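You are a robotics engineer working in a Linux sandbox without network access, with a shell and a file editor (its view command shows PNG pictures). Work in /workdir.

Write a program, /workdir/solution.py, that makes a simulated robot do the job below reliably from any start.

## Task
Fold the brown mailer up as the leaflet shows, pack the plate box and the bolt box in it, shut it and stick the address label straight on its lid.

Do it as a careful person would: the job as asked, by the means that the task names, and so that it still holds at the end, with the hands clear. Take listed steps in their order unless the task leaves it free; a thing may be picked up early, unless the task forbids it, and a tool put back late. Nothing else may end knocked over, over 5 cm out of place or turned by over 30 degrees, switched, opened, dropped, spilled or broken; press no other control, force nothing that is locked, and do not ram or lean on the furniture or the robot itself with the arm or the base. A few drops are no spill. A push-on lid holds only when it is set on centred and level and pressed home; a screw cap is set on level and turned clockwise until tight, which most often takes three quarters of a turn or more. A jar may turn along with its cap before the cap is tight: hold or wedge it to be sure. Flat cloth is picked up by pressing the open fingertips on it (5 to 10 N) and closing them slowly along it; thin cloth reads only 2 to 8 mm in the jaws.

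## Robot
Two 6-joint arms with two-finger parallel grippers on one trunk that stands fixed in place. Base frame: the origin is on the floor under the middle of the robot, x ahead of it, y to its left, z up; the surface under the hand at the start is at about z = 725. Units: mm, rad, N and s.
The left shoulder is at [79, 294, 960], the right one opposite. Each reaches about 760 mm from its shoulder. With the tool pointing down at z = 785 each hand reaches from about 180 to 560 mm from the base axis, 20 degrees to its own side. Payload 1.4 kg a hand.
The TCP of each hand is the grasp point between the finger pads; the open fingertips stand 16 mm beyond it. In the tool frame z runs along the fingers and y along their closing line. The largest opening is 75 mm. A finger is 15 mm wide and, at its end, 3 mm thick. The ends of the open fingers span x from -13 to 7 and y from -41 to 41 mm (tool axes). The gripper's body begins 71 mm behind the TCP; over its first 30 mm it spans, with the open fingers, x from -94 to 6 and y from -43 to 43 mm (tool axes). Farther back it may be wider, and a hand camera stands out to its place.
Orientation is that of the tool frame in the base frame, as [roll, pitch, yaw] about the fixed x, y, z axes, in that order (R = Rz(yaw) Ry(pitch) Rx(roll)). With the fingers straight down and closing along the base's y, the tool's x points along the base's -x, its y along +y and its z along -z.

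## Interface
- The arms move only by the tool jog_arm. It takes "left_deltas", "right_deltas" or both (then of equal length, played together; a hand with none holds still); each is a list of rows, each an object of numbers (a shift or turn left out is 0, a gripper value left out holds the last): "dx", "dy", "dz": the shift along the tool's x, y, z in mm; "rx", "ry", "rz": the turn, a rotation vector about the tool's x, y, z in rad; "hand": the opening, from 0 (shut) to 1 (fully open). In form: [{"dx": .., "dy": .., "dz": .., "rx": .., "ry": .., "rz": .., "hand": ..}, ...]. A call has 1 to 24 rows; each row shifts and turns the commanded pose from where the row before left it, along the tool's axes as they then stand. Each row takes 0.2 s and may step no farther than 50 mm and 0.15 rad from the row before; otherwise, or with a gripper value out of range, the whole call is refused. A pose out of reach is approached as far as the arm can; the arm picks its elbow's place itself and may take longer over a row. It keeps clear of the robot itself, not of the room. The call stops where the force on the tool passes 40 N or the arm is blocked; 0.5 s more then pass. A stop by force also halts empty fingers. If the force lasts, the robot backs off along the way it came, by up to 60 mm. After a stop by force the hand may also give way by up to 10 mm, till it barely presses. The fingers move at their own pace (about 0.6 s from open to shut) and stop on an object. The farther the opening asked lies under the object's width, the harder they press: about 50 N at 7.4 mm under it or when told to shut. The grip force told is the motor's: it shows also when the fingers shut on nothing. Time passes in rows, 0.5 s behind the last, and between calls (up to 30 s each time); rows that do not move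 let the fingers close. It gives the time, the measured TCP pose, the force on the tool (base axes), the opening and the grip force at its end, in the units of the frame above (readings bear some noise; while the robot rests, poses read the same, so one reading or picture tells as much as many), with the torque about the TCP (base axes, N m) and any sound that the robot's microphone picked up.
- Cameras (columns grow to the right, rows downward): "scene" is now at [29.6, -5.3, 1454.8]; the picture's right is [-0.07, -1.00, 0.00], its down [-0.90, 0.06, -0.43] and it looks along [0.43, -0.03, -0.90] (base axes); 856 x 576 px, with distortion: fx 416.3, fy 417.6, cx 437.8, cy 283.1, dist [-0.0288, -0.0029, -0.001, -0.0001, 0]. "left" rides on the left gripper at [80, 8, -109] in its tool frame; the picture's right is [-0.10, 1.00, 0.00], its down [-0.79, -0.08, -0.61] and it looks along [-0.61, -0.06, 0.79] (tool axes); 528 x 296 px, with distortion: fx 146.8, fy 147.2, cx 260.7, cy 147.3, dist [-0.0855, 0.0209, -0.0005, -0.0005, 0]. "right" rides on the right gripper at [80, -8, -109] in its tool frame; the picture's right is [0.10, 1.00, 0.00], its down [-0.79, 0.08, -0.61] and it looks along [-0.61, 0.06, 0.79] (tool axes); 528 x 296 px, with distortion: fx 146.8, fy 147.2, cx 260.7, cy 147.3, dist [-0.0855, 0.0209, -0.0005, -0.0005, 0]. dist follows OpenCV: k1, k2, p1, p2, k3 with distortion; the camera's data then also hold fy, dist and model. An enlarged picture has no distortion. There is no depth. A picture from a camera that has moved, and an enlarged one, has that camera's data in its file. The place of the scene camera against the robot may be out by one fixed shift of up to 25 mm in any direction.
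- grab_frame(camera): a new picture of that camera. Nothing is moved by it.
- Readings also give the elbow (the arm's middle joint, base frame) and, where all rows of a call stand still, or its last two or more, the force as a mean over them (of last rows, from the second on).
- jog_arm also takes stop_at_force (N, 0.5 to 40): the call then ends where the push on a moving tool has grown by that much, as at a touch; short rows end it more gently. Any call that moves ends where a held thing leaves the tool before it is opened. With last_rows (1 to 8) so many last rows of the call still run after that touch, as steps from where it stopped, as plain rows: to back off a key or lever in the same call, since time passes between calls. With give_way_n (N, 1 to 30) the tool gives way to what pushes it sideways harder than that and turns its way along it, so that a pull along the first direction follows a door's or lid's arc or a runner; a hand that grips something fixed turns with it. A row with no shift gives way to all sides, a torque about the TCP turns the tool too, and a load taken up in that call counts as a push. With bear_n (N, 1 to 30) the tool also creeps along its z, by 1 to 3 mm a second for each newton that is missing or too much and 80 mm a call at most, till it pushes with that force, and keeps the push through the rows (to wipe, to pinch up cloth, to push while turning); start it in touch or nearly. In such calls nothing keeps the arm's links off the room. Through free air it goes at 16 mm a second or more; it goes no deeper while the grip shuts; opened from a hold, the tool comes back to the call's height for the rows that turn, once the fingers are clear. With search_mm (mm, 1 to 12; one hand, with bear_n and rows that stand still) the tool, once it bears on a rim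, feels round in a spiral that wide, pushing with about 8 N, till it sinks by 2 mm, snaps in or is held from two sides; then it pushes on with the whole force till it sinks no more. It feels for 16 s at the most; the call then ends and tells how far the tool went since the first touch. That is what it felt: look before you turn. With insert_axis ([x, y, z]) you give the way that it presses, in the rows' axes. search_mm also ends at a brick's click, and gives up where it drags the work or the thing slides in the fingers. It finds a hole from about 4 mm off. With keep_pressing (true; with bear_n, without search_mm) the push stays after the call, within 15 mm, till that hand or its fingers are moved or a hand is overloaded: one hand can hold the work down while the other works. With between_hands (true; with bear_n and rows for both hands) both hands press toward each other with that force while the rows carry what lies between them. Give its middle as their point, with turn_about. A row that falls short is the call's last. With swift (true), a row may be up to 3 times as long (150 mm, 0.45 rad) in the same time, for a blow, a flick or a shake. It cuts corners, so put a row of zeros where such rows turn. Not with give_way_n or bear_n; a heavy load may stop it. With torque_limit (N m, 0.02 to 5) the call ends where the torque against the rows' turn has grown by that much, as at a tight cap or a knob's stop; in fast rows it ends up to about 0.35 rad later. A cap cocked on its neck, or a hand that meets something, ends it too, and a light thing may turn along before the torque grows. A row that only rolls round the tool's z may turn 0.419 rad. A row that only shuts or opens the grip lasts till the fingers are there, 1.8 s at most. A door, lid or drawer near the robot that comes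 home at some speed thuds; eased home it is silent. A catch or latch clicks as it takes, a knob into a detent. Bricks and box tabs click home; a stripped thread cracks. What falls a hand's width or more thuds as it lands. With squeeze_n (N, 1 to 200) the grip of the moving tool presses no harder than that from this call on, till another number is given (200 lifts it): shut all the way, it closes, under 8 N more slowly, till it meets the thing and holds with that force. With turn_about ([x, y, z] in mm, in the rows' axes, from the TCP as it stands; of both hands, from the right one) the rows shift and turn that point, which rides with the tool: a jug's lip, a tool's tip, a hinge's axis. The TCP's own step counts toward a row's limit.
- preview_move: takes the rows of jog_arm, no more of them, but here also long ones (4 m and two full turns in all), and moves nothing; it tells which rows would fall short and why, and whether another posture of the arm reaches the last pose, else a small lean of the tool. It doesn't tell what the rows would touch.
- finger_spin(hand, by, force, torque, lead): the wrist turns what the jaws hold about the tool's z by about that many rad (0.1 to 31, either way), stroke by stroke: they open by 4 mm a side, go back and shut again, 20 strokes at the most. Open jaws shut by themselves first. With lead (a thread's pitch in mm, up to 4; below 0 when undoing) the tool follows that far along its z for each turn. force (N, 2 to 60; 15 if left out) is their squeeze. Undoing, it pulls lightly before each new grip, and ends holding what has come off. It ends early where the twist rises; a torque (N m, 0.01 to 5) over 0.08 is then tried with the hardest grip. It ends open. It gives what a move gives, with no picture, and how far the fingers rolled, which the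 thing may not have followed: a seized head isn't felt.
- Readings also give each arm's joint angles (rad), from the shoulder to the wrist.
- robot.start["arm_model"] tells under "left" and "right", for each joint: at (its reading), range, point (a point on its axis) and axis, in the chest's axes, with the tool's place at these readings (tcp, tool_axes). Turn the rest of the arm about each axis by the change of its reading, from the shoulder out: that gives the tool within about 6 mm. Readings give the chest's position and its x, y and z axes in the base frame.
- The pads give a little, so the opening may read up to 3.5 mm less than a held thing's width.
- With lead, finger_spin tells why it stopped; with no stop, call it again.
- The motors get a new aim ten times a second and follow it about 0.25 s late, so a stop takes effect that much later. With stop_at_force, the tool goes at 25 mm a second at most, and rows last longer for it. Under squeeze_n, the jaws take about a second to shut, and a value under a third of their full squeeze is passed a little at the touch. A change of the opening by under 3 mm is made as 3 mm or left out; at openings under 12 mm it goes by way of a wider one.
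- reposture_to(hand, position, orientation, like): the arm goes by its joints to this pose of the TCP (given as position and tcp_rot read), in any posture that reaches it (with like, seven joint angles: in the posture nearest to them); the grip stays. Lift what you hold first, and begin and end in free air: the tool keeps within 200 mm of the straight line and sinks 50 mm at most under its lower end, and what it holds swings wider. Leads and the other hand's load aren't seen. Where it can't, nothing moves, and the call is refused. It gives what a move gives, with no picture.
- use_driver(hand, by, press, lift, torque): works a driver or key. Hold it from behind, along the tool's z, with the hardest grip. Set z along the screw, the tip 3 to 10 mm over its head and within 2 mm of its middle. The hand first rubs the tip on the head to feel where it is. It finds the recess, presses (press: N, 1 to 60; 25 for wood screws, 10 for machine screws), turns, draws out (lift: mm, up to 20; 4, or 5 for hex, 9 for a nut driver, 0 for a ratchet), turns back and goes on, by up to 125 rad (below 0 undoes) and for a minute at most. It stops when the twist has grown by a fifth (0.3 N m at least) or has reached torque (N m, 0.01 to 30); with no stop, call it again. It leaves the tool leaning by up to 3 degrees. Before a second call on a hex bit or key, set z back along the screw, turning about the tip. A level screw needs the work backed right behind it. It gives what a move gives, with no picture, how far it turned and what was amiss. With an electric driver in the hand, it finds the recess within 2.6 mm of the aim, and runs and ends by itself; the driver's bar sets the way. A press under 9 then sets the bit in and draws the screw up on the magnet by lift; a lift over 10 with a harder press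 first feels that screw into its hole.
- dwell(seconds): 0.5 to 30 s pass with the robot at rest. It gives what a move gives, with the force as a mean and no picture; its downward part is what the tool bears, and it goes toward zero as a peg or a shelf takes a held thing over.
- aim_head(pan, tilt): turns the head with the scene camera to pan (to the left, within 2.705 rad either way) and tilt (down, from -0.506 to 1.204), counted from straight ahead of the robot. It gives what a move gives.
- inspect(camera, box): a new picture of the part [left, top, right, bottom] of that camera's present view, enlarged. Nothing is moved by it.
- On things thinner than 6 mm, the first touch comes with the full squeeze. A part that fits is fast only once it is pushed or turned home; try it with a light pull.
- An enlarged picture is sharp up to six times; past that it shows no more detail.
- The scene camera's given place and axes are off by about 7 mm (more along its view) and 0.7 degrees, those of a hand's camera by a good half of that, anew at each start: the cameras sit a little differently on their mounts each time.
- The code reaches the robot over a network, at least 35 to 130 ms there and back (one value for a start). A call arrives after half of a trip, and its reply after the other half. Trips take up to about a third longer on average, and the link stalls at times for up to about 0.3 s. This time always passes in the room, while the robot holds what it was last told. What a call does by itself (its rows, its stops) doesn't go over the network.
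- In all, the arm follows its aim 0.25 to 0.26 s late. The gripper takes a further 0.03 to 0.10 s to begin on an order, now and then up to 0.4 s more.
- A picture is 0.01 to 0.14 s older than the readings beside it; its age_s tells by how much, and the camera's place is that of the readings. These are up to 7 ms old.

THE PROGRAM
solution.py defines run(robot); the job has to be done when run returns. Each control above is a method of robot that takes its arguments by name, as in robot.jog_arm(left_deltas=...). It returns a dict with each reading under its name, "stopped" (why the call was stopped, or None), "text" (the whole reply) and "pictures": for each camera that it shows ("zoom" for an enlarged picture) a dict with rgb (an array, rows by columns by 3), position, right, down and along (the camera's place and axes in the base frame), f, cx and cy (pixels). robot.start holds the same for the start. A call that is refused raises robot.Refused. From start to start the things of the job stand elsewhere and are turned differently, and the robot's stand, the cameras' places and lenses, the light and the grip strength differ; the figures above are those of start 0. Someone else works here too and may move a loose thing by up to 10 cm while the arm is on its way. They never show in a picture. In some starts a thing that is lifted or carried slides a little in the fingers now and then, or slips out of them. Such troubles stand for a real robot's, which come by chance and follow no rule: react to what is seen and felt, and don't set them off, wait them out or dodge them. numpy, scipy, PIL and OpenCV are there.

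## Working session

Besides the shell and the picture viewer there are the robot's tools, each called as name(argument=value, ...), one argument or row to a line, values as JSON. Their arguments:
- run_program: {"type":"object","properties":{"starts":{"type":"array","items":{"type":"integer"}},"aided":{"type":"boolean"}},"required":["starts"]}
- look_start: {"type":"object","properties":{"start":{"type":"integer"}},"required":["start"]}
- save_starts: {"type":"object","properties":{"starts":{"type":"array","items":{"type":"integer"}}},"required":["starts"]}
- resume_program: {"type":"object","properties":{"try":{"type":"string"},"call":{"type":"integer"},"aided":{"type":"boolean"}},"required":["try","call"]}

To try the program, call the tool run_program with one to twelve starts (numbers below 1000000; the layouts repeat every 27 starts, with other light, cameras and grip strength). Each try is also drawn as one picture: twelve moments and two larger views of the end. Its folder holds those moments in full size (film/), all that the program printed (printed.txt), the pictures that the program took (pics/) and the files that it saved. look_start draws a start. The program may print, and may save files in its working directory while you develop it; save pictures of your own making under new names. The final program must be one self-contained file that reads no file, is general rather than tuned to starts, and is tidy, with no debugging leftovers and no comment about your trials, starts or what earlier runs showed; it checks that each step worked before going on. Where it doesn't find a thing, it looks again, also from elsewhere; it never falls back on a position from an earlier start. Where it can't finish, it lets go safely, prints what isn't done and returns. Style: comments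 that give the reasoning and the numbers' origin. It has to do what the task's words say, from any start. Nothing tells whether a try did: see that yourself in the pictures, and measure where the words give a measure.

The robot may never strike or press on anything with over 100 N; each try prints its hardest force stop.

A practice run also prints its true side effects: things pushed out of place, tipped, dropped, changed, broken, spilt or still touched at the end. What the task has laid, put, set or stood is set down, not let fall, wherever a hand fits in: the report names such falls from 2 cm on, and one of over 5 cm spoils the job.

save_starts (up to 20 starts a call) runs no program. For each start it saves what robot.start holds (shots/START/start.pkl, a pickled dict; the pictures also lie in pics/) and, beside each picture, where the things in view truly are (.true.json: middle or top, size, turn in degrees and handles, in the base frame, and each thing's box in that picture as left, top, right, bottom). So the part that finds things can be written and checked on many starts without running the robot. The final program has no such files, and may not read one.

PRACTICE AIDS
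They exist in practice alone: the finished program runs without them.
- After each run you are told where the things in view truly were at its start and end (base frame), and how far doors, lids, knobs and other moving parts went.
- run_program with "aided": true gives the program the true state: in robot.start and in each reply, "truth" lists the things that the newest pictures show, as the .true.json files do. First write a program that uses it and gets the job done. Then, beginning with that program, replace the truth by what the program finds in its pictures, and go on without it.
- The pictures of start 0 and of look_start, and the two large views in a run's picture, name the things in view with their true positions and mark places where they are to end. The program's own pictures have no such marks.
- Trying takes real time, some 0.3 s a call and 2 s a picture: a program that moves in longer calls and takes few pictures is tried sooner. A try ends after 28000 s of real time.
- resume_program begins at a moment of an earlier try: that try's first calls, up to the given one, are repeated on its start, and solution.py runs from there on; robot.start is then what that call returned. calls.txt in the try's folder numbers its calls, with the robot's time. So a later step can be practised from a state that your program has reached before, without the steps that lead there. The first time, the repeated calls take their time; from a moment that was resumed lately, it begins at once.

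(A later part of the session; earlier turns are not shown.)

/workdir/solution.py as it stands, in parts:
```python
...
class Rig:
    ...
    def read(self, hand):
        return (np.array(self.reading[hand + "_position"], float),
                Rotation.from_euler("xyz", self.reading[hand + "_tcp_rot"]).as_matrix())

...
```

```bash
cd /workdir; cat whole.py; cat build.sh; ./build.sh whole.py; python3 -c "import ast;ast.parse(open('solution.py').read())"; cat src/s_steps.py
```

```text
@guarded
def run(robot):
    job = begin(robot); TRACE[0] = 0; WATCH[:] = ['plate box', 'bolt box', 'address label']
    job.get_ready()
    job.fold_walls()
    for hand in HANDS: job.fold_side(hand)
    job.pack_boxes()
    job.shut()
    job.label()
    job.snap('done')
#!/bin/bash
# ./build.sh exp.py : core + dev layer + experiment -> solution.py
cd /workdir; cat src/[a-y]_*.py > core.py
if [ -n "$1" ]; then cat core.py devlayer.py $1 > solution.py; else cat core.py src/z_*.py > solution.py; fi

    # ------------------------------------------------------------ the steps and their checks

    def recover(self):
        """Opens the hands a little, backs them out along their fingers and upwards, and parks them."""
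        for tries_left in (2, 1, 0):
            try:
                for hand in sorted(HANDS, key=lambda h: h == self.holding):
                    here = self.rig.here(hand).moved(0, min(self.rig.opening(hand) + 14, OPEN))
                    ways = [[here.moved(-back * here.R[:, 2]), here.moved(up * UP - back * here.R[:, 2])]
                            for back, up in ((35, 45), (35, 15), (10, 45), (0, 30))]
                    if here.point[2] < self.table + 260 and np.linalg.norm(here.point - self.home(hand).point) > 40:
                        way = max(ways, key=lambda way: min(self.reach(hand, way), 0.03))
                        self.rig.go({hand: [here] * 3 + way}, step=12, squeeze_n=200)
                self.holding = None
                if self.rig.adrift:
                    for hand in HANDS:
                        self.rig.reset(hand)
                    self.rig.adrift = False
                self.park()
                return
            except Blocked as reason:
                self.note(f"BLOCKED recover: {reason}")
                if not tries_left:
                    raise GiveUp("an arm is stuck") from None

    def review(self, *doubts, place=(6, 2)):
        """Measures the mailer anew, and searches for it if it is not where it was."""
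        before = self.mailer, self.angles
        matched = self.look(*doubts, place=place)
        if matched < 0.6:
            self.release()
            self.park()
            options = [(matched, self.mailer, self.angles)]
            for shapes in itertools.product(*[(shapes[0], shapes[len(shapes) // 2], shapes[-1]) for shapes in doubts[:1]]):
                self.mailer, self.angles = before[0], {**before[1], **dict(*shapes)}
                self.mailer = self.search(self.view("scene"))[0]
                options.append((self.look(*doubts, place=(15, 4)), self.mailer, self.angles))
                if options[-1][0] > 0.7:
                    break
            _, self.mailer, self.angles = max(options, key=lambda option: option[0])

    def ensure(self, what, done, step, *doubts, tries=4):
        """Takes `step` till a look at the mailer shows that it is `done`."""
        for count in range(tries + 1):
            if done():
                return
            if count == tries:
                raise GiveUp(what)
            self.begun(what, count)
            try:
                step()
                self.park()
            except Blocked as reason:
                self.note(f"BLOCKED {what}: {reason}")
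                self.trace("blocked", "left")
                self.recover()
            self.review(*doubts)

    def begun(self, what, count):
        pass

    def get_ready(self):
        for seed in (1, 2, 3):
            self.park()
            self.find_mailer()
            self.note_room()
            if self.calibrate(seed):
                self.look()
                self.note_room()
                return
        raise GiveUp("the hands' cameras do not show the mailer")

    def note_room(self):
        view = self.view("scene")
        self.edge, self.things["leaflet"] = locate_edge(view, self.table), locate_leaflet(view, self.table)
        self.survey(list(SIZES))
        self.park()

    def fold_walls(self):
        within = lambda low, high, *creases: lambda: low <= self.bent(*creases) <= high
        # The inner side walls can be pried only while nothing else stands in the hand's way.
        for hand in HANDS:
            inner = f"{hand} inner"
            pries = [Pry(hand, crease(inner, {}), 61, way * AWAY, lean) for lean in (22, 40) for way in (1, -1)]
            self.ensure(f"the {hand} side does not come off the table", within(11, 70, f"{hand} top", inner),
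                        lambda: self.start_flap(inner, pries), sweep(inner, -10, 30))
        pries = [Pry(hand, crease("front", {}, x=SIDE[hand] * 45), 62, vec(-SIDE[hand], 0, 0), 35) for hand in HANDS]
        self.ensure("the front wall does not come off the table", within(11, 110, "front"),
                    lambda: self.start_flap("front", pries), sweep("front", 0, 40))
        self.ensure("the front wall does not stand", within(66, 110, "front"), self.fold_front, sweep("front", 0, 100, 10))
        moves = [BackFold(hand) for hand in HANDS]
        move = max(moves, key=lambda move: sum(self.best_place(work)[0] for work in (move.pry.work, move.work)))
        wing = f"{move.hand} wing"
        self.ensure("the lid does not come off the table", within(11, 70, wing), lambda: self.start_flap(wing, [move.pry]), sweep(wing, 0, 40))
        self.ensure("the back wall does not stand", within(66, 110, "back"), lambda: self.fold_back(move),
                    sweep("back", 0, 100, 10), sweep(wing, -20, 40), *[sweep(f"{hand} back ear", -40, 20) for hand in HANDS])

    def fold_side(self, hand):
        within = lambda low, high, *creases: lambda: low <= self.bent(*creases) <= high
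        move, wing = SideRoll(hand), f"{hand} wing"
        self.arrange(together(move.work, move.ear, self.handle() or move.stand))
        for wall in ("back", "front"):
            ear = f"{hand} {wall} ear"
            self.ensure(f"the {ear} is not folded in", within(72, 115, ear), lambda: self.fold_ear(hand, wall),
                        sweep(ear, -40, 120), sweep(wall, 60, 100, 10), sweep(wing, -20, 60))
        for wall in ("back", "front"):
            self.ensure(f"the {wall} wall has sunk", within(73, 115, wall), lambda: self.right_wall(hand, wall), sweep(wall, 60, 100, 10), sweep(wing, -20, 60))
        self.ensure(f"the {wing} is in the way", within(-40, 14, wing), lambda: self.flatten_wing(hand), sweep(wing, -20, 60))
        if not self.handle():
            self.release()
        self.ensure(f"the {hand} side wall is not locked", lambda: self.side_closed(hand), lambda: self.close_side(hand),
                    [move.shape(up, over) for up, over in ((0, 20), (25, 40), (50, 40), (50, 70), (50, 100), (70, 140))],
                    *[sweep(wall, 70, 100, 10) for wall in ("back", "front")])

    def pack_boxes(self):
        for name in ("plate box", "bolt box"):
            self.ensure(f"the {name} is not packed", lambda: self.stowed(name), lambda: self.pack(name), tries=5)

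    def shut(self):
        """Shuts the box at a place where the label can be laid on it too."""
        for hand in HANDS:
            wing = f"{hand} wing"
            self.ensure(f"the {wing} is not folded in", lambda: 78 <= self.bent(wing) <= 110, lambda: self.fold_wing(hand), sweep(wing, -20, 120))
        shutting = together(TuckFold(self.angles).work, LidFold({**self.angles, "tuck": 68}).work, {"right": [front_grip()]})
        self.arrange(*[together(shutting, grip.work) for grip in self.label_grips()])
        self.ensure("the tuck is not folded", lambda: self.bent("tuck") > 50, self.fold_tuck, sweep("lid", -30, 30, 10), sweep("tuck", 0, 100))
        self.ensure("the lid is not shut", lambda: self.bent("lid") > 70, self.fold_lid, sweep("lid", 0, 90, 10))
        self.press_lid()

    def press_lid(self):
        self.ensure("the lid does not stay shut", lambda: self.bent("lid") > 86, lambda: self.dab([vec(0, -35, 64)], 11), sweep("lid", 60, 90, 10))

    def label(self):
        self.ensure("the label is not on the lid", self.labelled, self.stick_label, tries=5)
        label, pressed = self.blocks["label"], []
        spots = [self.mailer.local(label(x, y, 0)) for y in (25, 0, -25) for x in (-30, 0, 30)]
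        self.ensure("the label is not pressed on", lambda: pressed, lambda: pressed.append(self.dab(spots, 11)), sweep("lid", 70, 90, 10))
        self.press_lid()
        self.survey(["label"])
        # Straight, to a careful eye, is within 5 degrees.
        if abs(wrap(self.blocks["label"].yaw - self.mailer.yaw)) > 5:
            raise GiveUp("the label does not lie straight")
```

run_program(
  starts=[0,3,10,14,17,19,22,25],
  aided=true,
)

```text
start 0: the program ran to its end; ended at 3 s after 2 calls; force stops 0; side effects: none; picture: runs/114_start0/film.png
truly, at the start (base frame, mm): brown mailer middle [401.0, -50.0, 726.0], turned -55.0 degrees; plate box middle [487.0, 348.0, 735.0], turned 123.0 degrees; brown mailer inside top [404.0, -48.0, 728.0], turned -55.0 degrees; bolt box middle [306.0, 234.0, 734.0], turned -149.0 degrees; address label middle [451.0, -441.0, 800.0], turned -102.0 degrees; brown mailer right front ear middle [403.0, -211.0, 726.0], turned to -0.0 degrees (shut 90.0, open 0.0); brown mailer left back ear middle [399.0, 111.0, 726.0], turned to 0.0 degrees (shut 90.0, open 0.0); brown mailer left lid wing middle [483.0, 156.0, 726.0], turned to 0.0 degrees (shut 90.0, open 0.0); brown mailer right outer wall middle [482.0, -164.0, 726.0], turned to 0.0 degrees (shut 90.0, open 0.0); brown mailer front wall middle [326.0, -104.0, 726.0], turned to 0.0 degrees (shut 90.0, open 0.0); brown mailer right wall top middle [502.0, -193.0, 726.0], turned to 0.0 degrees (shut 90.0, open 0.0); brown mailer left inner wall middle [280.0, 121.0, 726.0], turned to 0.0 degrees (shut 90.0, open 0.0); brown mailer left wall top middle [300.0, 93.0, 726.0], turned to 0.0 degrees (shut 90.0, open 0.0); brown mailer left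 outer wall middle [320.0, 64.0, 726.0], turned to 0.0 degrees (shut 90.0, open 0.0); brown mailer right inner wall middle [522.0, -220.0, 726.0], turned to 0.0 degrees (shut 90.0, open 0.0); brown mailer right back ear middle [553.0, -105.0, 726.0], turned to 0.0 degrees (shut 90.0, open 0.0)
truly, at the end (base frame, mm): brown mailer middle [401.0, -50.0, 726.0], turned -55.0 degrees; plate box middle [487.0, 348.0, 735.0], turned 123.0 degrees; brown mailer inside top [404.0, -48.0, 728.0], turned -55.0 degrees; bolt box middle [306.0, 234.0, 734.0], turned -149.0 degrees; address label middle [451.0, -441.0, 800.0], turned -102.0 degrees; brown mailer right front ear middle [403.0, -211.0, 726.0], turned to -0.0 degrees (shut 90.0, open 0.0); brown mailer right outer wall middle [482.0, -164.0, 726.0], turned to 0.0 degrees (shut 90.0, open 0.0); brown mailer front wall middle [326.0, -104.0, 726.0], turned to 0.0 degrees (shut 90.0, open 0.0); brown mailer right wall top middle [502.0, -193.0, 726.0], turned to 0.0 degrees (shut 90.0, open 0.0); brown mailer right inner wall middle [522.0, -220.0, 726.0], turned to 0.0 degrees (shut 90.0, open 0.0); brown mailer right back ear middle [553.0, -105.0, 726.0], turned to 0.0 degrees (shut 90.0, open 0.0); brown mailer back wall middle [477.0, 4.0, 726.0], turned to -0.0 degrees (shut 90.0, open 0.0); brown mailer left front ear middle [250.0, 5.0, 726.0], turned to -0.0 degrees (shut 90.0, open 0.0); label feeder middle [496.0, -451.0, 762.0], turned -102.0 degrees; brown mailer left outer wall middle [320.0, 64.0, 726.0], turned to 0.0 degrees (shut 90.0, open 0.0); brown mailer right lid wing middle [622.0, -41.0, 726.0], turned to 0.0 degrees (shut 90.0, open 0.0)
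truly, parts that move: brown mailer right front ear turns from 90 (shut) to 0 (open) degrees: -0 at the start, -0 to -0 on the way, -0 at the end; brown mailer left back ear turns from 90 (shut) to 0 (open) degrees: 0 at the start, 0 to 0 on the way, 0 at the end; brown mailer left lid wing turns from 90 (shut) to 0 (open) degrees: 0 at the start, 0 to 0 on the way, 0 at the end; brown mailer right outer wall turns from 90 (shut) to 0 (open) degrees: 0 at the start, 0 to 0 on the way, 0 at the end; brown mailer front wall turns from 90 (shut) to 0 (open) degrees: 0 at the start, 0 to 0 on the way, 0 at the end; brown mailer right wall top turns from 90 (shut) to 0 (open) degrees: 0 at the start, 0 to 0 on the way, 0 at the end; brown mailer left inner wall turns from 90 (shut) to 0 (open) degrees: 0 at the start, 0 to 0 on the way, 0 at the end; brown mailer left wall top turns from 90 (shut) to 0 (open) degrees: 0 at the start, 0 to 0 on the way, 0 at the end

start 3: the program ran to its end; ended at 3 s after 2 calls; force stops 0; side effects: none; picture: runs/114_start3/film.png
truly, at the start (base frame, mm): brown mailer middle [317.0, -15.0, 726.0], turned 141.0 degrees; plate box middle [342.0, 360.0, 735.0], turned -168.0 degrees; brown mailer inside top [314.0, -18.0, 728.0], turned 141.0 degrees; bolt box middle [545.0, 196.0, 734.0], turned 18.0 degrees; address label middle [314.0, -396.0, 800.0], turned -114.0 degrees; brown mailer left back ear middle [362.0, -169.0, 726.0], turned to 0.0 degrees (shut 90.0, open 0.0); brown mailer back wall middle [258.0, -87.0, 726.0], turned to -0.0 degrees (shut 90.0, open 0.0); brown mailer right front ear middle [272.0, 140.0, 726.0], turned to -0.0 degrees (shut 90.0, open 0.0); brown mailer left lid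 wing middle [293.0, -234.0, 726.0], turned to 0.0 degrees (shut 90.0, open 0.0); brown mailer lid middle [200.0, -158.0, 726.0], turned to -0.0 degrees (shut 90.0, open 0.0); brown mailer front wall middle [375.0, 57.0, 726.0], turned to 0.0 degrees (shut 90.0, open 0.0); brown mailer left outer wall middle [425.0, -103.0, 726.0], turned to 0.0 degrees (shut 90.0, open 0.0); brown mailer right outer wall middle [208.0, 74.0, 726.0], turned to 0.0 degrees (shut 90.0, open 0.0); brown mailer left wall top middle [453.0, -125.0, 726.0], turned to 0.0 degrees (shut 90.0, open 0.0); brown mailer right wall top middle [181.0, 96.0, 726.0], turned to 0.0 degrees (shut 90.0, open 0.0); brown mailer right inner wall middle [155.0, 117.0, 726.0], turned to 0.0 degrees (shut 90.0, open 0.0)
truly, at the end (base frame, mm): brown mailer middle [317.0, -15.0, 726.0], turned 141.0 degrees; plate box middle [342.0, 360.0, 735.0], turned -168.0 degrees; brown mailer inside top [314.0, -18.0, 728.0], turned 141.0 degrees; bolt box middle [545.0, 196.0, 734.0], turned 18.0 degrees; address label middle [314.0, -396.0, 800.0], turned -114.0 degrees; brown mailer left back ear middle [362.0, -169.0, 726.0], turned to 0.0 degrees (shut 90.0, open 0.0); brown mailer back wall middle [258.0, -87.0, 726.0], turned to -0.0 degrees (shut 90.0, open 0.0); brown mailer left lid wing middle [293.0, -234.0, 726.0], turned to 0.0 degrees (shut 90.0, open 0.0); brown mailer lid middle [200.0, -158.0, 726.0], turned to -0.0 degrees (shut 90.0, open 0.0); brown mailer left outer wall middle [425.0, -103.0, 726.0], turned to 0.0 degrees (shut 90.0, open 0.0); brown mailer left wall top middle [453.0, -125.0, 726.0], turned to 0.0 degrees (shut 90.0, open 0.0); brown mailer left inner wall middle [479.0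, -147.0, 726.0], turned to 0.0 degrees (shut 90.0, open 0.0); brown mailer tuck flap middle [145.0, -226.0, 726.0], turned to -0.0 degrees (shut 90.0, open 0.0); brown mailer right back ear middle [156.0, -2.0, 726.0], turned to 0.0 degrees (shut 90.0, open 0.0); brown mailer right lid wing middle [106.0, -82.0, 726.0], turned to 0.0 degrees (shut 90.0, open 0.0); brown mailer left front ear middle [477.0, -27.0, 726.0], turned to -0.0 degrees (shut 90.0, open 0.0)
truly, parts that move: brown mailer left back ear turns from 90 (shut) to 0 (open) degrees: 0 at the start, 0 to 0 on the way, 0 at the end; brown mailer back wall turns from 90 (shut) to 0 (open) degrees: -0 at the start, -0 to -0 on the way, -0 at the end; brown mailer right front ear turns from 90 (shut) to 0 (open) degrees: -0 at the start, -0 to -0 on the way, -0 at the end; brown mailer left lid wing turns from 90 (shut) to 0 (open) degrees: 0 at the start, 0 to 0 on the way, 0 at the end; brown mailer lid turns from 90 (shut) to 0 (open) degrees: -0 at the start, -0 to -0 on the way, -0 at the end; brown mailer front wall turns from 90 (shut) to 0 (open) degrees: 0 at the start, 0 to 0 on the way, 0 at the end; brown mailer left outer wall turns from 90 (shut) to 0 (open) degrees: 0 at the start, 0 to 0 on the way, 0 at the end; brown mailer right outer wall turns from 90 (shut) to 0 (open) degrees: 0 at the start, 0 to 0 on the way, 0 at the end

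start 10: the program ran to its end; ended at 2 s after 2 calls; force stops 0; side effects: none; picture: runs/114_start10/film.png
truly, at the start (base frame, mm): brown mailer middle [394.0, 21.0, 726.0], turned -90.0 degrees; plate box middle [336.0, 366.0, 735.0], turned -179.0 degrees; brown mailer inside top [398.0, 21.0, 728.0], turned -90.0 degrees; bolt box middle [536.0, 351.0, 734.0], turned 176.0 degrees; address label middle [570.0, -256.0, 800.0], turned -124.0 degrees; brown mailer left inner wall middle [394.0, 230.0, 726.0], turned to 0.0 degrees (shut 90.0, open 0.0); brown mailer left wall top middle [394.0, 196.0, 726.0], turned to 0.0 degrees (shut 90.0, open 0.0); brown mailer left outer wall middle [394.0, 161.0, 726.0], turned to 0.0 degrees (shut 90.0, open 0.0); brown mailer right front ear middle [302.0, -111.0, 726.0], turned to -0.0 degrees (shut 90.0, open 0.0); brown mailer front wall middle [301.0, 21.0, 726.0], turned to 0.0 degrees (shut 90.0, open 0.0); brown mailer left front ear middle [302.0, 153.0, 726.0], turned to -0.0 degrees (shut 90.0, open 0.0); brown mailer left back ear middle [486.0, 153.0, 726.0], turned to 0.0 degrees (shut 90.0, open 0.0); brown mailer right outer wall middle [394.0, -119.0, 726.0], turned to 0.0 degrees (shut 90.0, open 0.0); brown mailer right wall top middle [393.0, -154.0, 726.0], turned to 0.0 degrees (shut 90.0, open 0.0); brown mailer right inner wall middle [393.0, -188.0, 726.0], turned to 0.0 degrees (shut 90.0, open 0.0); brown mailer right back ear middle [485.0, -112.0, 726.0], turned to 0.0 degrees (shut 90.0, open 0.0)
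truly, at the end (base frame, mm): brown mailer middle [394.0, 21.0, 726.0], turned -90.0 degrees; plate box middle [336.0, 366.0, 735.0], turned -179.0 degrees; brown mailer inside top [398.0, 21.0, 728.0], turned -90.0 degrees; bolt box middle [536.0, 351.0, 734.0], turned 176.0 degrees; address label middle [570.0, -256.0, 800.0], turned -124.0 degrees; brown mailer right front ear middle [302.0, -111.0, 726.0], turned to -0.0 degrees (shut 90.0, open 0.0); brown mailer front wall middle [301.0, 21.0, 726.0], turned to 0.0 degrees (shut 90.0, open 0.0); brown mailer right outer wall middle [394.0, -119.0, 726.0], turned to 0.0 degrees (shut 90.0, open 0.0); brown mailer right wall top middle [393.0, -154.0, 726.0], turned to 0.0 degrees (shut 90.0, open 0.0); brown mailer left inner wall middle [394.0, 230.0, 726.0], turned to 0.0 degrees (shut 90.0, open 0.0); brown mailer right inner wall middle [393.0, -188.0, 726.0], turned to 0.0 degrees (shut 90.0, open 0.0); brown mailer left front ear middle [302.0, 153.0, 726.0], turned to -0.0 degrees (shut 90.0, open 0.0); brown mailer left wall top middle [394.0, 196.0, 726.0], turned to 0.0 degrees (shut 90.0, open 0.0); brown mailer right back ear middle [485.0, -112.0, 726.0], turned to 0.0 degrees (shut 90.0, open 0.0); brown mailer back wall middle [487.0, 21.0, 726.0], turned to -0.0 degrees (shut 90.0, open 0.0); brown mailer left outer wall middle [394.0, 161.0, 726.0], turned to 0.0 degrees (shut 90.0, open 0.0)
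truly, parts that move: brown mailer left inner wall turns from 90 (shut) to 0 (open) degrees: 0 at the start, 0 to 0 on the way, 0 at the end; brown mailer left wall top turns from 90 (shut) to 0 (open) degrees: 0 at the start, 0 to 0 on the way, 0 at the end; brown mailer left outer wall turns from 90 (shut) to 0 (open) degrees: 0 at the start, 0 to 0 on the way, 0 at the end; brown mailer right front ear turns from 90 (shut) to 0 (open) degrees: -0 at the start, -0 to -0 on the way, -0 at the end; brown mailer front wall turns from 90 (shut) to 0 (open) degrees: 0 at the start, 0 to 0 on the way, 0 at the end; brown mailer left front ear turns from 90 (shut) to 0 (open) degrees: -0 at the start, -0 to -0 on the way, -0 at the end; brown mailer left back ear turns from 90 (shut) to 0 (open) degrees: 0 at the start, 0 to 0 on the way, 0 at the end; brown mailer right outer wall turns from 90 (shut) to 0 (open) degrees: 0 at the start, 0 to 0 on the way, 0 at the end

start 14: the program ran to its end; ended at 1 s after 2 calls; force stops 0; side effects: none; picture: runs/114_start14/film.png
truly, at the start (base frame, mm): brown mailer middle [375.0, 160.0, 726.0], turned -98.0 degrees; plate box middle [307.0, 452.0, 735.0], turned 3.0 degrees; brown mailer inside top [379.0, 160.0, 728.0], turned -98.0 degrees; bolt box middle [545.0, 425.0, 734.0], turned 74.0 degrees; address label middle [398.0, -221.0, 800.0], turned -76.0 degrees; brown mailer right front ear middle [264.0, 43.0, 726.0], turned to -0.0 degrees (shut 90.0, open 0.0); brown mailer right wall top middle [349.0, -13.0, 726.0], turned to 0.0 degrees (shut 90.0, open 0.0); brown mailer right outer wall middle [354.0, 22.0, 726.0], turned to 0.0 degrees (shut 90.0, open 0.0); brown mailer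 right inner wall middle [344.0, -46.0, 726.0], turned to 0.0 degrees (shut 90.0, open 0.0); brown mailer left front ear middle [303.0, 305.0, 726.0], turned to -0.0 degrees (shut 90.0, open 0.0); brown mailer front wall middle [283.0, 174.0, 726.0], turned to 0.0 degrees (shut 90.0, open 0.0); brown mailer right back ear middle [446.0, 16.0, 726.0], turned to 0.0 degrees (shut 90.0, open 0.0); brown mailer left outer wall middle [395.0, 299.0, 726.0], turned to 0.0 degrees (shut 90.0, open 0.0); brown mailer left wall top middle [400.0, 333.0, 726.0], turned to 0.0 degrees (shut 90.0, open 0.0); brown mailer left inner wall middle [406.0, 367.0, 726.0], turned to 0.0 degrees (shut 90.0, open 0.0); brown mailer back wall middle [467.0, 147.0, 726.0], turned to -0.0 degrees (shut 90.0, open 0.0)
truly, at the end (base frame, mm): brown mailer middle [375.0, 160.0, 726.0], turned -98.0 degrees; plate box middle [307.0, 452.0, 735.0], turned 3.0 degrees; brown mailer inside top [379.0, 160.0, 728.0], turned -98.0 degrees; bolt box middle [545.0, 425.0, 734.0], turned 74.0 degrees; address label middle [398.0, -221.0, 800.0], turned -76.0 degrees; brown mailer right front ear middle [264.0, 43.0, 726.0], turned to -0.0 degrees (shut 90.0, open 0.0); brown mailer right wall top middle [349.0, -13.0, 726.0], turned to 0.0 degrees (shut 90.0, open 0.0); brown mailer right outer wall middle [354.0, 22.0, 726.0], turned to 0.0 degrees (shut 90.0, open 0.0); brown mailer right inner wall middle [344.0, -46.0, 726.0], turned to 0.0 degrees (shut 90.0, open 0.0); brown mailer left front ear middle [303.0, 305.0, 726.0], turned to -0.0 degrees (shut 90.0, open 0.0); brown mailer left inner wall middle [406.0, 367.0, 726.0], turned to 0.0 degrees (shut 90.0, open 0.0); brown mailer front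 wall middle [283.0, 174.0, 726.0], turned to 0.0 degrees (shut 90.0, open 0.0); brown mailer left wall top middle [400.0, 333.0, 726.0], turned to 0.0 degrees (shut 90.0, open 0.0); brown mailer right back ear middle [446.0, 16.0, 726.0], turned to 0.0 degrees (shut 90.0, open 0.0); brown mailer left outer wall middle [395.0, 299.0, 726.0], turned to 0.0 degrees (shut 90.0, open 0.0); brown mailer back wall middle [467.0, 147.0, 726.0], turned to -0.0 degrees (shut 90.0, open 0.0)
truly, parts that move: brown mailer right front ear turns from 90 (shut) to 0 (open) degrees: -0 at the start, -0 to -0 on the way, -0 at the end; brown mailer right wall top turns from 90 (shut) to 0 (open) degrees: 0 at the start, 0 to 0 on the way, 0 at the end; brown mailer right outer wall turns from 90 (shut) to 0 (open) degrees: 0 at the start, 0 to 0 on the way, 0 at the end; brown mailer right inner wall turns from 90 (shut) to 0 (open) degrees: 0 at the start, 0 to 0 on the way, 0 at the end; brown mailer left front ear turns from 90 (shut) to 0 (open) degrees: -0 at the start, -0 to -0 on the way, -0 at the end; brown mailer front wall turns from 90 (shut) to 0 (open) degrees: 0 at the start, 0 to 0 on the way, 0 at the end; brown mailer right back ear turns from 90 (shut) to 0 (open) degrees: 0 at the start, 0 to 0 on the way, 0 at the end; brown mailer left outer wall turns from 90 (shut) to 0 (open) degrees: 0 at the start, 0 to 0 on the way, 0 at the end

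start 17: the program ran to its end; ended at 2 s after 2 calls; force stops 0; side effects: none; picture: runs/114_start17/film.png
truly, at the start (base frame, mm): brown mailer middle [379.0, 53.0, 726.0], turned -71.0 degrees; plate box middle [469.0, 461.0, 735.0], turned -67.0 degrees; brown mailer inside top [382.0, 54.0, 728.0], turned -71.0 degrees; bolt box middle [589.0, 329.0, 734.0], turned -70.0 degrees; address label middle [538.0, -384.0, 800.0], turned -126.0 degrees; brown mailer front wall middle [291.0, 23.0, 726.0], turned to 0.0 degrees (shut 90.0, open 0.0); brown mailer right front ear middle [335.0, -102.0, 726.0], turned to -0.0 degrees (shut 90.0, open 0.0); brown mailer right outer wall middle [424.0, -80.0, 726.0], turned to 0.0 degrees (shut 90.0, open 0.0); brown mailer right wall top middle [435.0, -113.0, 726.0], turned to 0.0 degrees (shut 90.0, open 0.0); brown mailer left front ear middle [249.0, 148.0, 726.0], turned to -0.0 degrees (shut 90.0, open 0.0); brown mailer right inner wall middle [446.0, -145.0, 726.0], turned to 0.0 degrees (shut 90.0, open 0.0); brown mailer back wall middle [467.0, 83.0, 726.0], turned to -0.0 degrees (shut 90.0, open 0.0); brown mailer left outer wall middle [333.0, 185.0, 726.0], turned to 0.0 degrees (shut 90.0, open 0.0); brown mailer right back ear middle [508.0, -43.0, 726.0], turned to 0.0 degrees (shut 90.0, open 0.0); brown mailer left wall top middle [322.0, 218.0, 726.0], turned to 0.0 degrees (shut 90.0, open 0.0); brown mailer left back ear middle [422.0, 208.0, 726.0], turned to 0.0 degrees (shut 90.0, open 0.0)
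truly, at the end (base frame, mm): brown mailer middle [379.0, 53.0, 726.0], turned -71.0 degrees; plate box middle [469.0, 461.0, 735.0], turned -67.0 degrees; brown mailer inside top [382.0, 54.0, 728.0], turned -71.0 degrees; bolt box middle [589.0, 329.0, 734.0], turned -70.0 degrees; address label middle [538.0, -384.0, 800.0], turned -126.0 degrees; brown mailer front wall middle [291.0, 23.0, 726.0], turned to 0.0 degrees (shut 90.0, open 0.0); brown mailer right front ear middle [335.0, -102.0, 726.0], turned to -0.0 degrees (shut 90.0, open 0.0); brown mailer right outer wall middle [424.0, -80.0, 726.0], turned to 0.0 degrees (shut 90.0, open 0.0); brown mailer right wall top middle [435.0, -113.0, 726.0], turned to 0.0 degrees (shut 90.0, open 0.0); brown mailer left front ear middle [249.0, 148.0, 726.0], turned to -0.0 degrees (shut 90.0, open 0.0); brown mailer left inner wall middle [311.0, 251.0, 726.0], turned to 0.0 degrees (shut 90.0, open 0.0); brown mailer right inner wall middle [446.0, -145.0, 726.0], turned to 0.0 degrees (shut 90.0, open 0.0); brown mailer left wall top middle [322.0, 218.0, 726.0], turned to 0.0 degrees (shut 90.0, open 0.0); brown mailer back wall middle [467.0, 83.0, 726.0], turned to -0.0 degrees (shut 90.0, open 0.0); brown mailer left outer wall middle [333.0, 185.0, 726.0], turned to 0.0 degrees (shut 90.0, open 0.0); brown mailer right back ear middle [508.0, -43.0, 726.0], turned to 0.0 degrees (shut 90.0, open 0.0)
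truly, parts that move: brown mailer front wall turns from 90 (shut) to 0 (open) degrees: 0 at the start, 0 to 0 on the way, 0 at the end; brown mailer right front ear turns from 90 (shut) to 0 (open) degrees: -0 at the start, -0 to -0 on the way, -0 at the end; brown mailer right outer wall turns from 90 (shut) to 0 (open) degrees: 0 at the start, 0 to 0 on the way, 0 at the end; brown mailer right wall top turns from 90 (shut) to 0 (open) degrees: 0 at the start, 0 to 0 on the way, 0 at the end; brown mailer left front ear turns from 90 (shut) to 0 (open) degrees: -0 at the start, -0 to -0 on the way, -0 at the end; brown mailer right inner wall turns from 90 (shut) to 0 (open) degrees: 0 at the start, 0 to 0 on the way, 0 at the end; brown mailer back wall turns from 90 (shut) to 0 (open) degrees: -0 at the start, -0 to -0 on the way, -0 at the end; brown mailer left outer wall turns from 90 (shut) to 0 (open) degrees: 0 at the start, 0 to 0 on the way, 0 at the end

start 19: the program ran to its end; ended at 3 s after 2 calls; force stops 0; side effects: none; picture: runs/114_start19/film.png
truly, at the start (base frame, mm): brown mailer middle [404.0, -72.0, 726.0], turned -84.0 degrees; plate box middle [614.0, 245.0, 735.0], turned 79.0 degrees; brown mailer inside top [408.0, -72.0, 728.0], turned -84.0 degrees; bolt box middle [399.0, 259.0, 734.0], turned 28.0 degrees; address label middle [604.0, -408.0, 800.0], turned -93.0 degrees; brown mailer left inner wall middle [383.0, 136.0, 726.0], turned to 0.0 degrees (shut 90.0, open 0.0); brown mailer left wall top middle [386.0, 102.0, 726.0], turned to 0.0 degrees (shut 90.0, open 0.0); brown mailer left outer wall middle [390.0, 67.0, 726.0], turned to 0.0 degrees (shut 90.0, open 0.0); brown mailer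 left front ear middle [299.0, 50.0, 726.0], turned to -0.0 degrees (shut 90.0, open 0.0); brown mailer left back ear middle [482.0, 69.0, 726.0], turned to 0.0 degrees (shut 90.0, open 0.0); brown mailer front wall middle [312.0, -82.0, 726.0], turned to 0.0 degrees (shut 90.0, open 0.0); brown mailer right front ear middle [327.0, -213.0, 726.0], turned to -0.0 degrees (shut 90.0, open 0.0); brown mailer right outer wall middle [419.0, -211.0, 726.0], turned to 0.0 degrees (shut 90.0, open 0.0); brown mailer left lid wing middle [576.0, 67.0, 726.0], turned to 0.0 degrees (shut 90.0, open 0.0); brown mailer right wall top middle [422.0, -246.0, 726.0], turned to 0.0 degrees (shut 90.0, open 0.0); brown mailer back wall middle [497.0, -63.0, 726.0], turned to -0.0 degrees (shut 90.0, open 0.0)
truly, at the end (base frame, mm): brown mailer middle [404.0, -72.0, 726.0], turned -84.0 degrees; plate box middle [614.0, 245.0, 735.0], turned 79.0 degrees; brown mailer inside top [408.0, -72.0, 728.0], turned -84.0 degrees; bolt box middle [399.0, 259.0, 734.0], turned 28.0 degrees; address label middle [604.0, -408.0, 800.0], turned -93.0 degrees; brown mailer front wall middle [312.0, -82.0, 726.0], turned to 0.0 degrees (shut 90.0, open 0.0); brown mailer right front ear middle [327.0, -213.0, 726.0], turned to -0.0 degrees (shut 90.0, open 0.0); brown mailer right outer wall middle [419.0, -211.0, 726.0], turned to 0.0 degrees (shut 90.0, open 0.0); brown mailer right wall top middle [422.0, -246.0, 726.0], turned to 0.0 degrees (shut 90.0, open 0.0); brown mailer left front ear middle [299.0, 50.0, 726.0], turned to -0.0 degrees (shut 90.0, open 0.0); brown mailer right inner wall middle [426.0, -280.0, 726.0], turned to 0.0 degrees (shut 90.0, open 0.0); brown mailer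 back wall middle [497.0, -63.0, 726.0], turned to -0.0 degrees (shut 90.0, open 0.0); brown mailer left outer wall middle [390.0, 67.0, 726.0], turned to 0.0 degrees (shut 90.0, open 0.0); brown mailer right back ear middle [509.0, -194.0, 726.0], turned to 0.0 degrees (shut 90.0, open 0.0); brown mailer left wall top middle [386.0, 102.0, 726.0], turned to 0.0 degrees (shut 90.0, open 0.0); brown mailer left inner wall middle [383.0, 136.0, 726.0], turned to 0.0 degrees (shut 90.0, open 0.0)
truly, parts that move: brown mailer left inner wall turns from 90 (shut) to 0 (open) degrees: 0 at the start, 0 to 0 on the way, 0 at the end; brown mailer left wall top turns from 90 (shut) to 0 (open) degrees: 0 at the start, 0 to 0 on the way, 0 at the end; brown mailer left outer wall turns from 90 (shut) to 0 (open) degrees: 0 at the start, 0 to 0 on the way, 0 at the end; brown mailer left front ear turns from 90 (shut) to 0 (open) degrees: -0 at the start, -0 to -0 on the way, -0 at the end; brown mailer left back ear turns from 90 (shut) to 0 (open) degrees: 0 at the start, 0 to 0 on the way, 0 at the end; brown mailer front wall turns from 90 (shut) to 0 (open) degrees: 0 at the start, 0 to 0 on the way, 0 at the end; brown mailer right front ear turns from 90 (shut) to 0 (open) degrees: -0 at the start, -0 to -0 on the way, -0 at the end; brown mailer right outer wall turns from 90 (shut) to 0 (open) degrees: 0 at the start, 0 to 0 on the way, 0 at the end

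start 22: the program ran to its end; ended at 2 s after 2 calls; force stops 0; side effects: none; picture: runs/114_start22/film.png
truly, at the start (base frame, mm): brown mailer middle [382.0, -15.0, 726.0], turned -69.0 degrees; plate box middle [450.0, 444.0, 735.0], turned 128.0 degrees; brown mailer inside top [386.0, -14.0, 728.0], turned -69.0 degrees; bolt box middle [610.0, 383.0, 734.0], turned 145.0 degrees; address label middle [369.0, -329.0, 800.0], turned -83.0 degrees; brown mailer front wall middle [295.0, -48.0, 726.0], turned to 0.0 degrees (shut 90.0, open 0.0); brown mailer right front ear middle [343.0, -172.0, 726.0], turned to -0.0 degrees (shut 90.0, open 0.0); brown mailer right outer wall middle [432.0, -146.0, 726.0], turned to 0.0 degrees (shut 90.0, open 0.0); brown mailer right wall top middle [444.0, -179.0, 726.0], turned to 0.0 degrees (shut 90.0, open 0.0); brown mailer right inner wall middle [456.0, -211.0, 726.0], turned to 0.0 degrees (shut 90.0, open 0.0); brown mailer back wall middle [469.0, 18.0, 726.0], turned to -0.0 degrees (shut 90.0, open 0.0); brown mailer right back ear middle [515.0, -107.0, 726.0], turned to 0.0 degrees (shut 90.0, open 0.0); brown mailer left front ear middle [249.0, 76.0, 726.0], turned to -0.0 degrees (shut 90.0, open 0.0); brown mailer left outer wall middle [332.0, 115.0, 726.0], turned to 0.0 degrees (shut 90.0, open 0.0); label feeder middle [414.0, -324.0, 762.0], turned -83.0 degrees; brown mailer left wall top middle [320.0, 148.0, 726.0], turned to 0.0 degrees (shut 90.0, open 0.0)
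truly, at the end (base frame, mm): brown mailer middle [382.0, -15.0, 726.0], turned -69.0 degrees; plate box middle [450.0, 444.0, 735.0], turned 128.0 degrees; brown mailer inside top [386.0, -14.0, 728.0], turned -69.0 degrees; bolt box middle [610.0, 383.0, 734.0], turned 145.0 degrees; address label middle [369.0, -329.0, 800.0], turned -83.0 degrees; brown mailer front wall middle [295.0, -48.0, 726.0], turned to 0.0 degrees (shut 90.0, open 0.0); brown mailer right front ear middle [343.0, -172.0, 726.0], turned to -0.0 degrees (shut 90.0, open 0.0); brown mailer right outer wall middle [432.0, -146.0, 726.0], turned to 0.0 degrees (shut 90.0, open 0.0); brown mailer right wall top middle [444.0, -179.0, 726.0], turned to 0.0 degrees (shut 90.0, open 0.0); brown mailer right inner wall middle [456.0, -211.0, 726.0], turned to 0.0 degrees (shut 90.0, open 0.0); brown mailer back wall middle [469.0, 18.0, 726.0], turned to -0.0 degrees (shut 90.0, open 0.0); brown mailer right back ear middle [515.0, -107.0, 726.0], turned to 0.0 degrees (shut 90.0, open 0.0); brown mailer left front ear middle [249.0, 76.0, 726.0], turned to -0.0 degrees (shut 90.0, open 0.0); brown mailer left outer wall middle [332.0, 115.0, 726.0], turned to 0.0 degrees (shut 90.0, open 0.0); label feeder middle [414.0, -324.0, 762.0], turned -83.0 degrees; brown mailer left wall top middle [320.0, 148.0, 726.0], turned to 0.0 degrees (shut 90.0, open 0.0)
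truly, parts that move: brown mailer front wall turns from 90 (shut) to 0 (open) degrees: 0 at the start, 0 to 0 on the way, 0 at the end; brown mailer right front ear turns from 90 (shut) to 0 (open) degrees: -0 at the start, -0 to -0 on the way, -0 at the end; brown mailer right outer wall turns from 90 (shut) to 0 (open) degrees: 0 at the start, 0 to 0 on the way, 0 at the end; brown mailer right wall top turns from 90 (shut) to 0 (open) degrees: 0 at the start, 0 to 0 on the way, 0 at the end; brown mailer right inner wall turns from 90 (shut) to 0 (open) degrees: 0 at the start, 0 to 0 on the way, 0 at the end; brown mailer back wall turns from 90 (shut) to 0 (open) degrees: -0 at the start, -0 to -0 on the way, -0 at the end; brown mailer right back ear turns from 90 (shut) to 0 (open) degrees: 0 at the start, 0 to 0 on the way, 0 at the end; brown mailer left front ear turns from 90 (shut) to 0 (open) degrees: -0 at the start, -0 to -0 on the way, -0 at the end

start 25: the program ran to its end; ended at 2 s after 2 calls; force stops 0; side effects: none; picture: runs/114_start25/film.png
truly, at the start (base frame, mm): brown mailer middle [445.0, 136.0, 726.0], turned -92.0 degrees; plate box middle [441.0, 571.0, 735.0], turned -131.0 degrees; brown mailer inside top [449.0, 136.0, 728.0], turned -92.0 degrees; bolt box middle [590.0, 327.0, 734.0], turned -3.0 degrees; address label middle [565.0, -279.0, 800.0], turned -70.0 degrees; brown mailer left front ear middle [358.0, 272.0, 726.0], turned to -0.0 degrees (shut 90.0, open 0.0); brown mailer right front ear middle [348.0, 7.0, 726.0], turned to -0.0 degrees (shut 90.0, open 0.0); brown mailer front wall middle [352.0, 139.0, 726.0], turned to 0.0 degrees (shut 90.0, open 0.0); brown mailer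 left outer wall middle [450.0, 276.0, 726.0], turned to 0.0 degrees (shut 90.0, open 0.0); brown mailer left wall top middle [451.0, 311.0, 726.0], turned to 0.0 degrees (shut 90.0, open 0.0); brown mailer right outer wall middle [439.0, -4.0, 726.0], turned to 0.0 degrees (shut 90.0, open 0.0); brown mailer right wall top middle [438.0, -39.0, 726.0], turned to 0.0 degrees (shut 90.0, open 0.0); brown mailer left inner wall middle [452.0, 345.0, 726.0], turned to 0.0 degrees (shut 90.0, open 0.0); brown mailer right inner wall middle [437.0, -73.0, 726.0], turned to 0.0 degrees (shut 90.0, open 0.0); brown mailer left back ear middle [541.0, 265.0, 726.0], turned to 0.0 degrees (shut 90.0, open 0.0); brown mailer right back ear middle [531.0, 0.0, 726.0], turned to 0.0 degrees (shut 90.0, open 0.0)
truly, at the end (base frame, mm): brown mailer middle [445.0, 136.0, 726.0], turned -92.0 degrees; plate box middle [441.0, 571.0, 735.0], turned -131.0 degrees; brown mailer inside top [449.0, 136.0, 728.0], turned -92.0 degrees; bolt box middle [590.0, 327.0, 734.0], turned -3.0 degrees; address label middle [565.0, -279.0, 800.0], turned -70.0 degrees; brown mailer right front ear middle [348.0, 7.0, 726.0], turned to -0.0 degrees (shut 90.0, open 0.0); brown mailer front wall middle [352.0, 139.0, 726.0], turned to 0.0 degrees (shut 90.0, open 0.0); brown mailer right outer wall middle [439.0, -4.0, 726.0], turned to 0.0 degrees (shut 90.0, open 0.0); brown mailer right wall top middle [438.0, -39.0, 726.0], turned to 0.0 degrees (shut 90.0, open 0.0); brown mailer left front ear middle [358.0, 272.0, 726.0], turned to -0.0 degrees (shut 90.0, open 0.0); brown mailer right inner wall middle [437.0, -73.0, 726.0], turned to 0.0 degrees (shut 90.0, open 0.0); brown mailer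 left inner wall middle [452.0, 345.0, 726.0], turned to 0.0 degrees (shut 90.0, open 0.0); brown mailer left wall top middle [451.0, 311.0, 726.0], turned to 0.0 degrees (shut 90.0, open 0.0); brown mailer left outer wall middle [450.0, 276.0, 726.0], turned to 0.0 degrees (shut 90.0, open 0.0); brown mailer right back ear middle [531.0, 0.0, 726.0], turned to 0.0 degrees (shut 90.0, open 0.0); brown mailer back wall middle [538.0, 133.0, 726.0], turned to -0.0 degrees (shut 90.0, open 0.0)
truly, parts that move: brown mailer left front ear turns from 90 (shut) to 0 (open) degrees: -0 at the start, -0 to -0 on the way, -0 at the end; brown mailer right front ear turns from 90 (shut) to 0 (open) degrees: -0 at the start, -0 to -0 on the way, -0 at the end; brown mailer front wall turns from 90 (shut) to 0 (open) degrees: 0 at the start, 0 to 0 on the way, 0 at the end; brown mailer left outer wall turns from 90 (shut) to 0 (open) degrees: 0 at the start, 0 to 0 on the way, 0 at the end; brown mailer left wall top turns from 90 (shut) to 0 (open) degrees: 0 at the start, 0 to 0 on the way, 0 at the end; brown mailer right outer wall turns from 90 (shut) to 0 (open) degrees: 0 at the start, 0 to 0 on the way, 0 at the end; brown mailer right wall top turns from 90 (shut) to 0 (open) degrees: 0 at the start, 0 to 0 on the way, 0 at the end; brown mailer left inner wall turns from 90 (shut) to 0 (open) degrees: 0 at the start, 0 to 0 on the way, 0 at the end
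```

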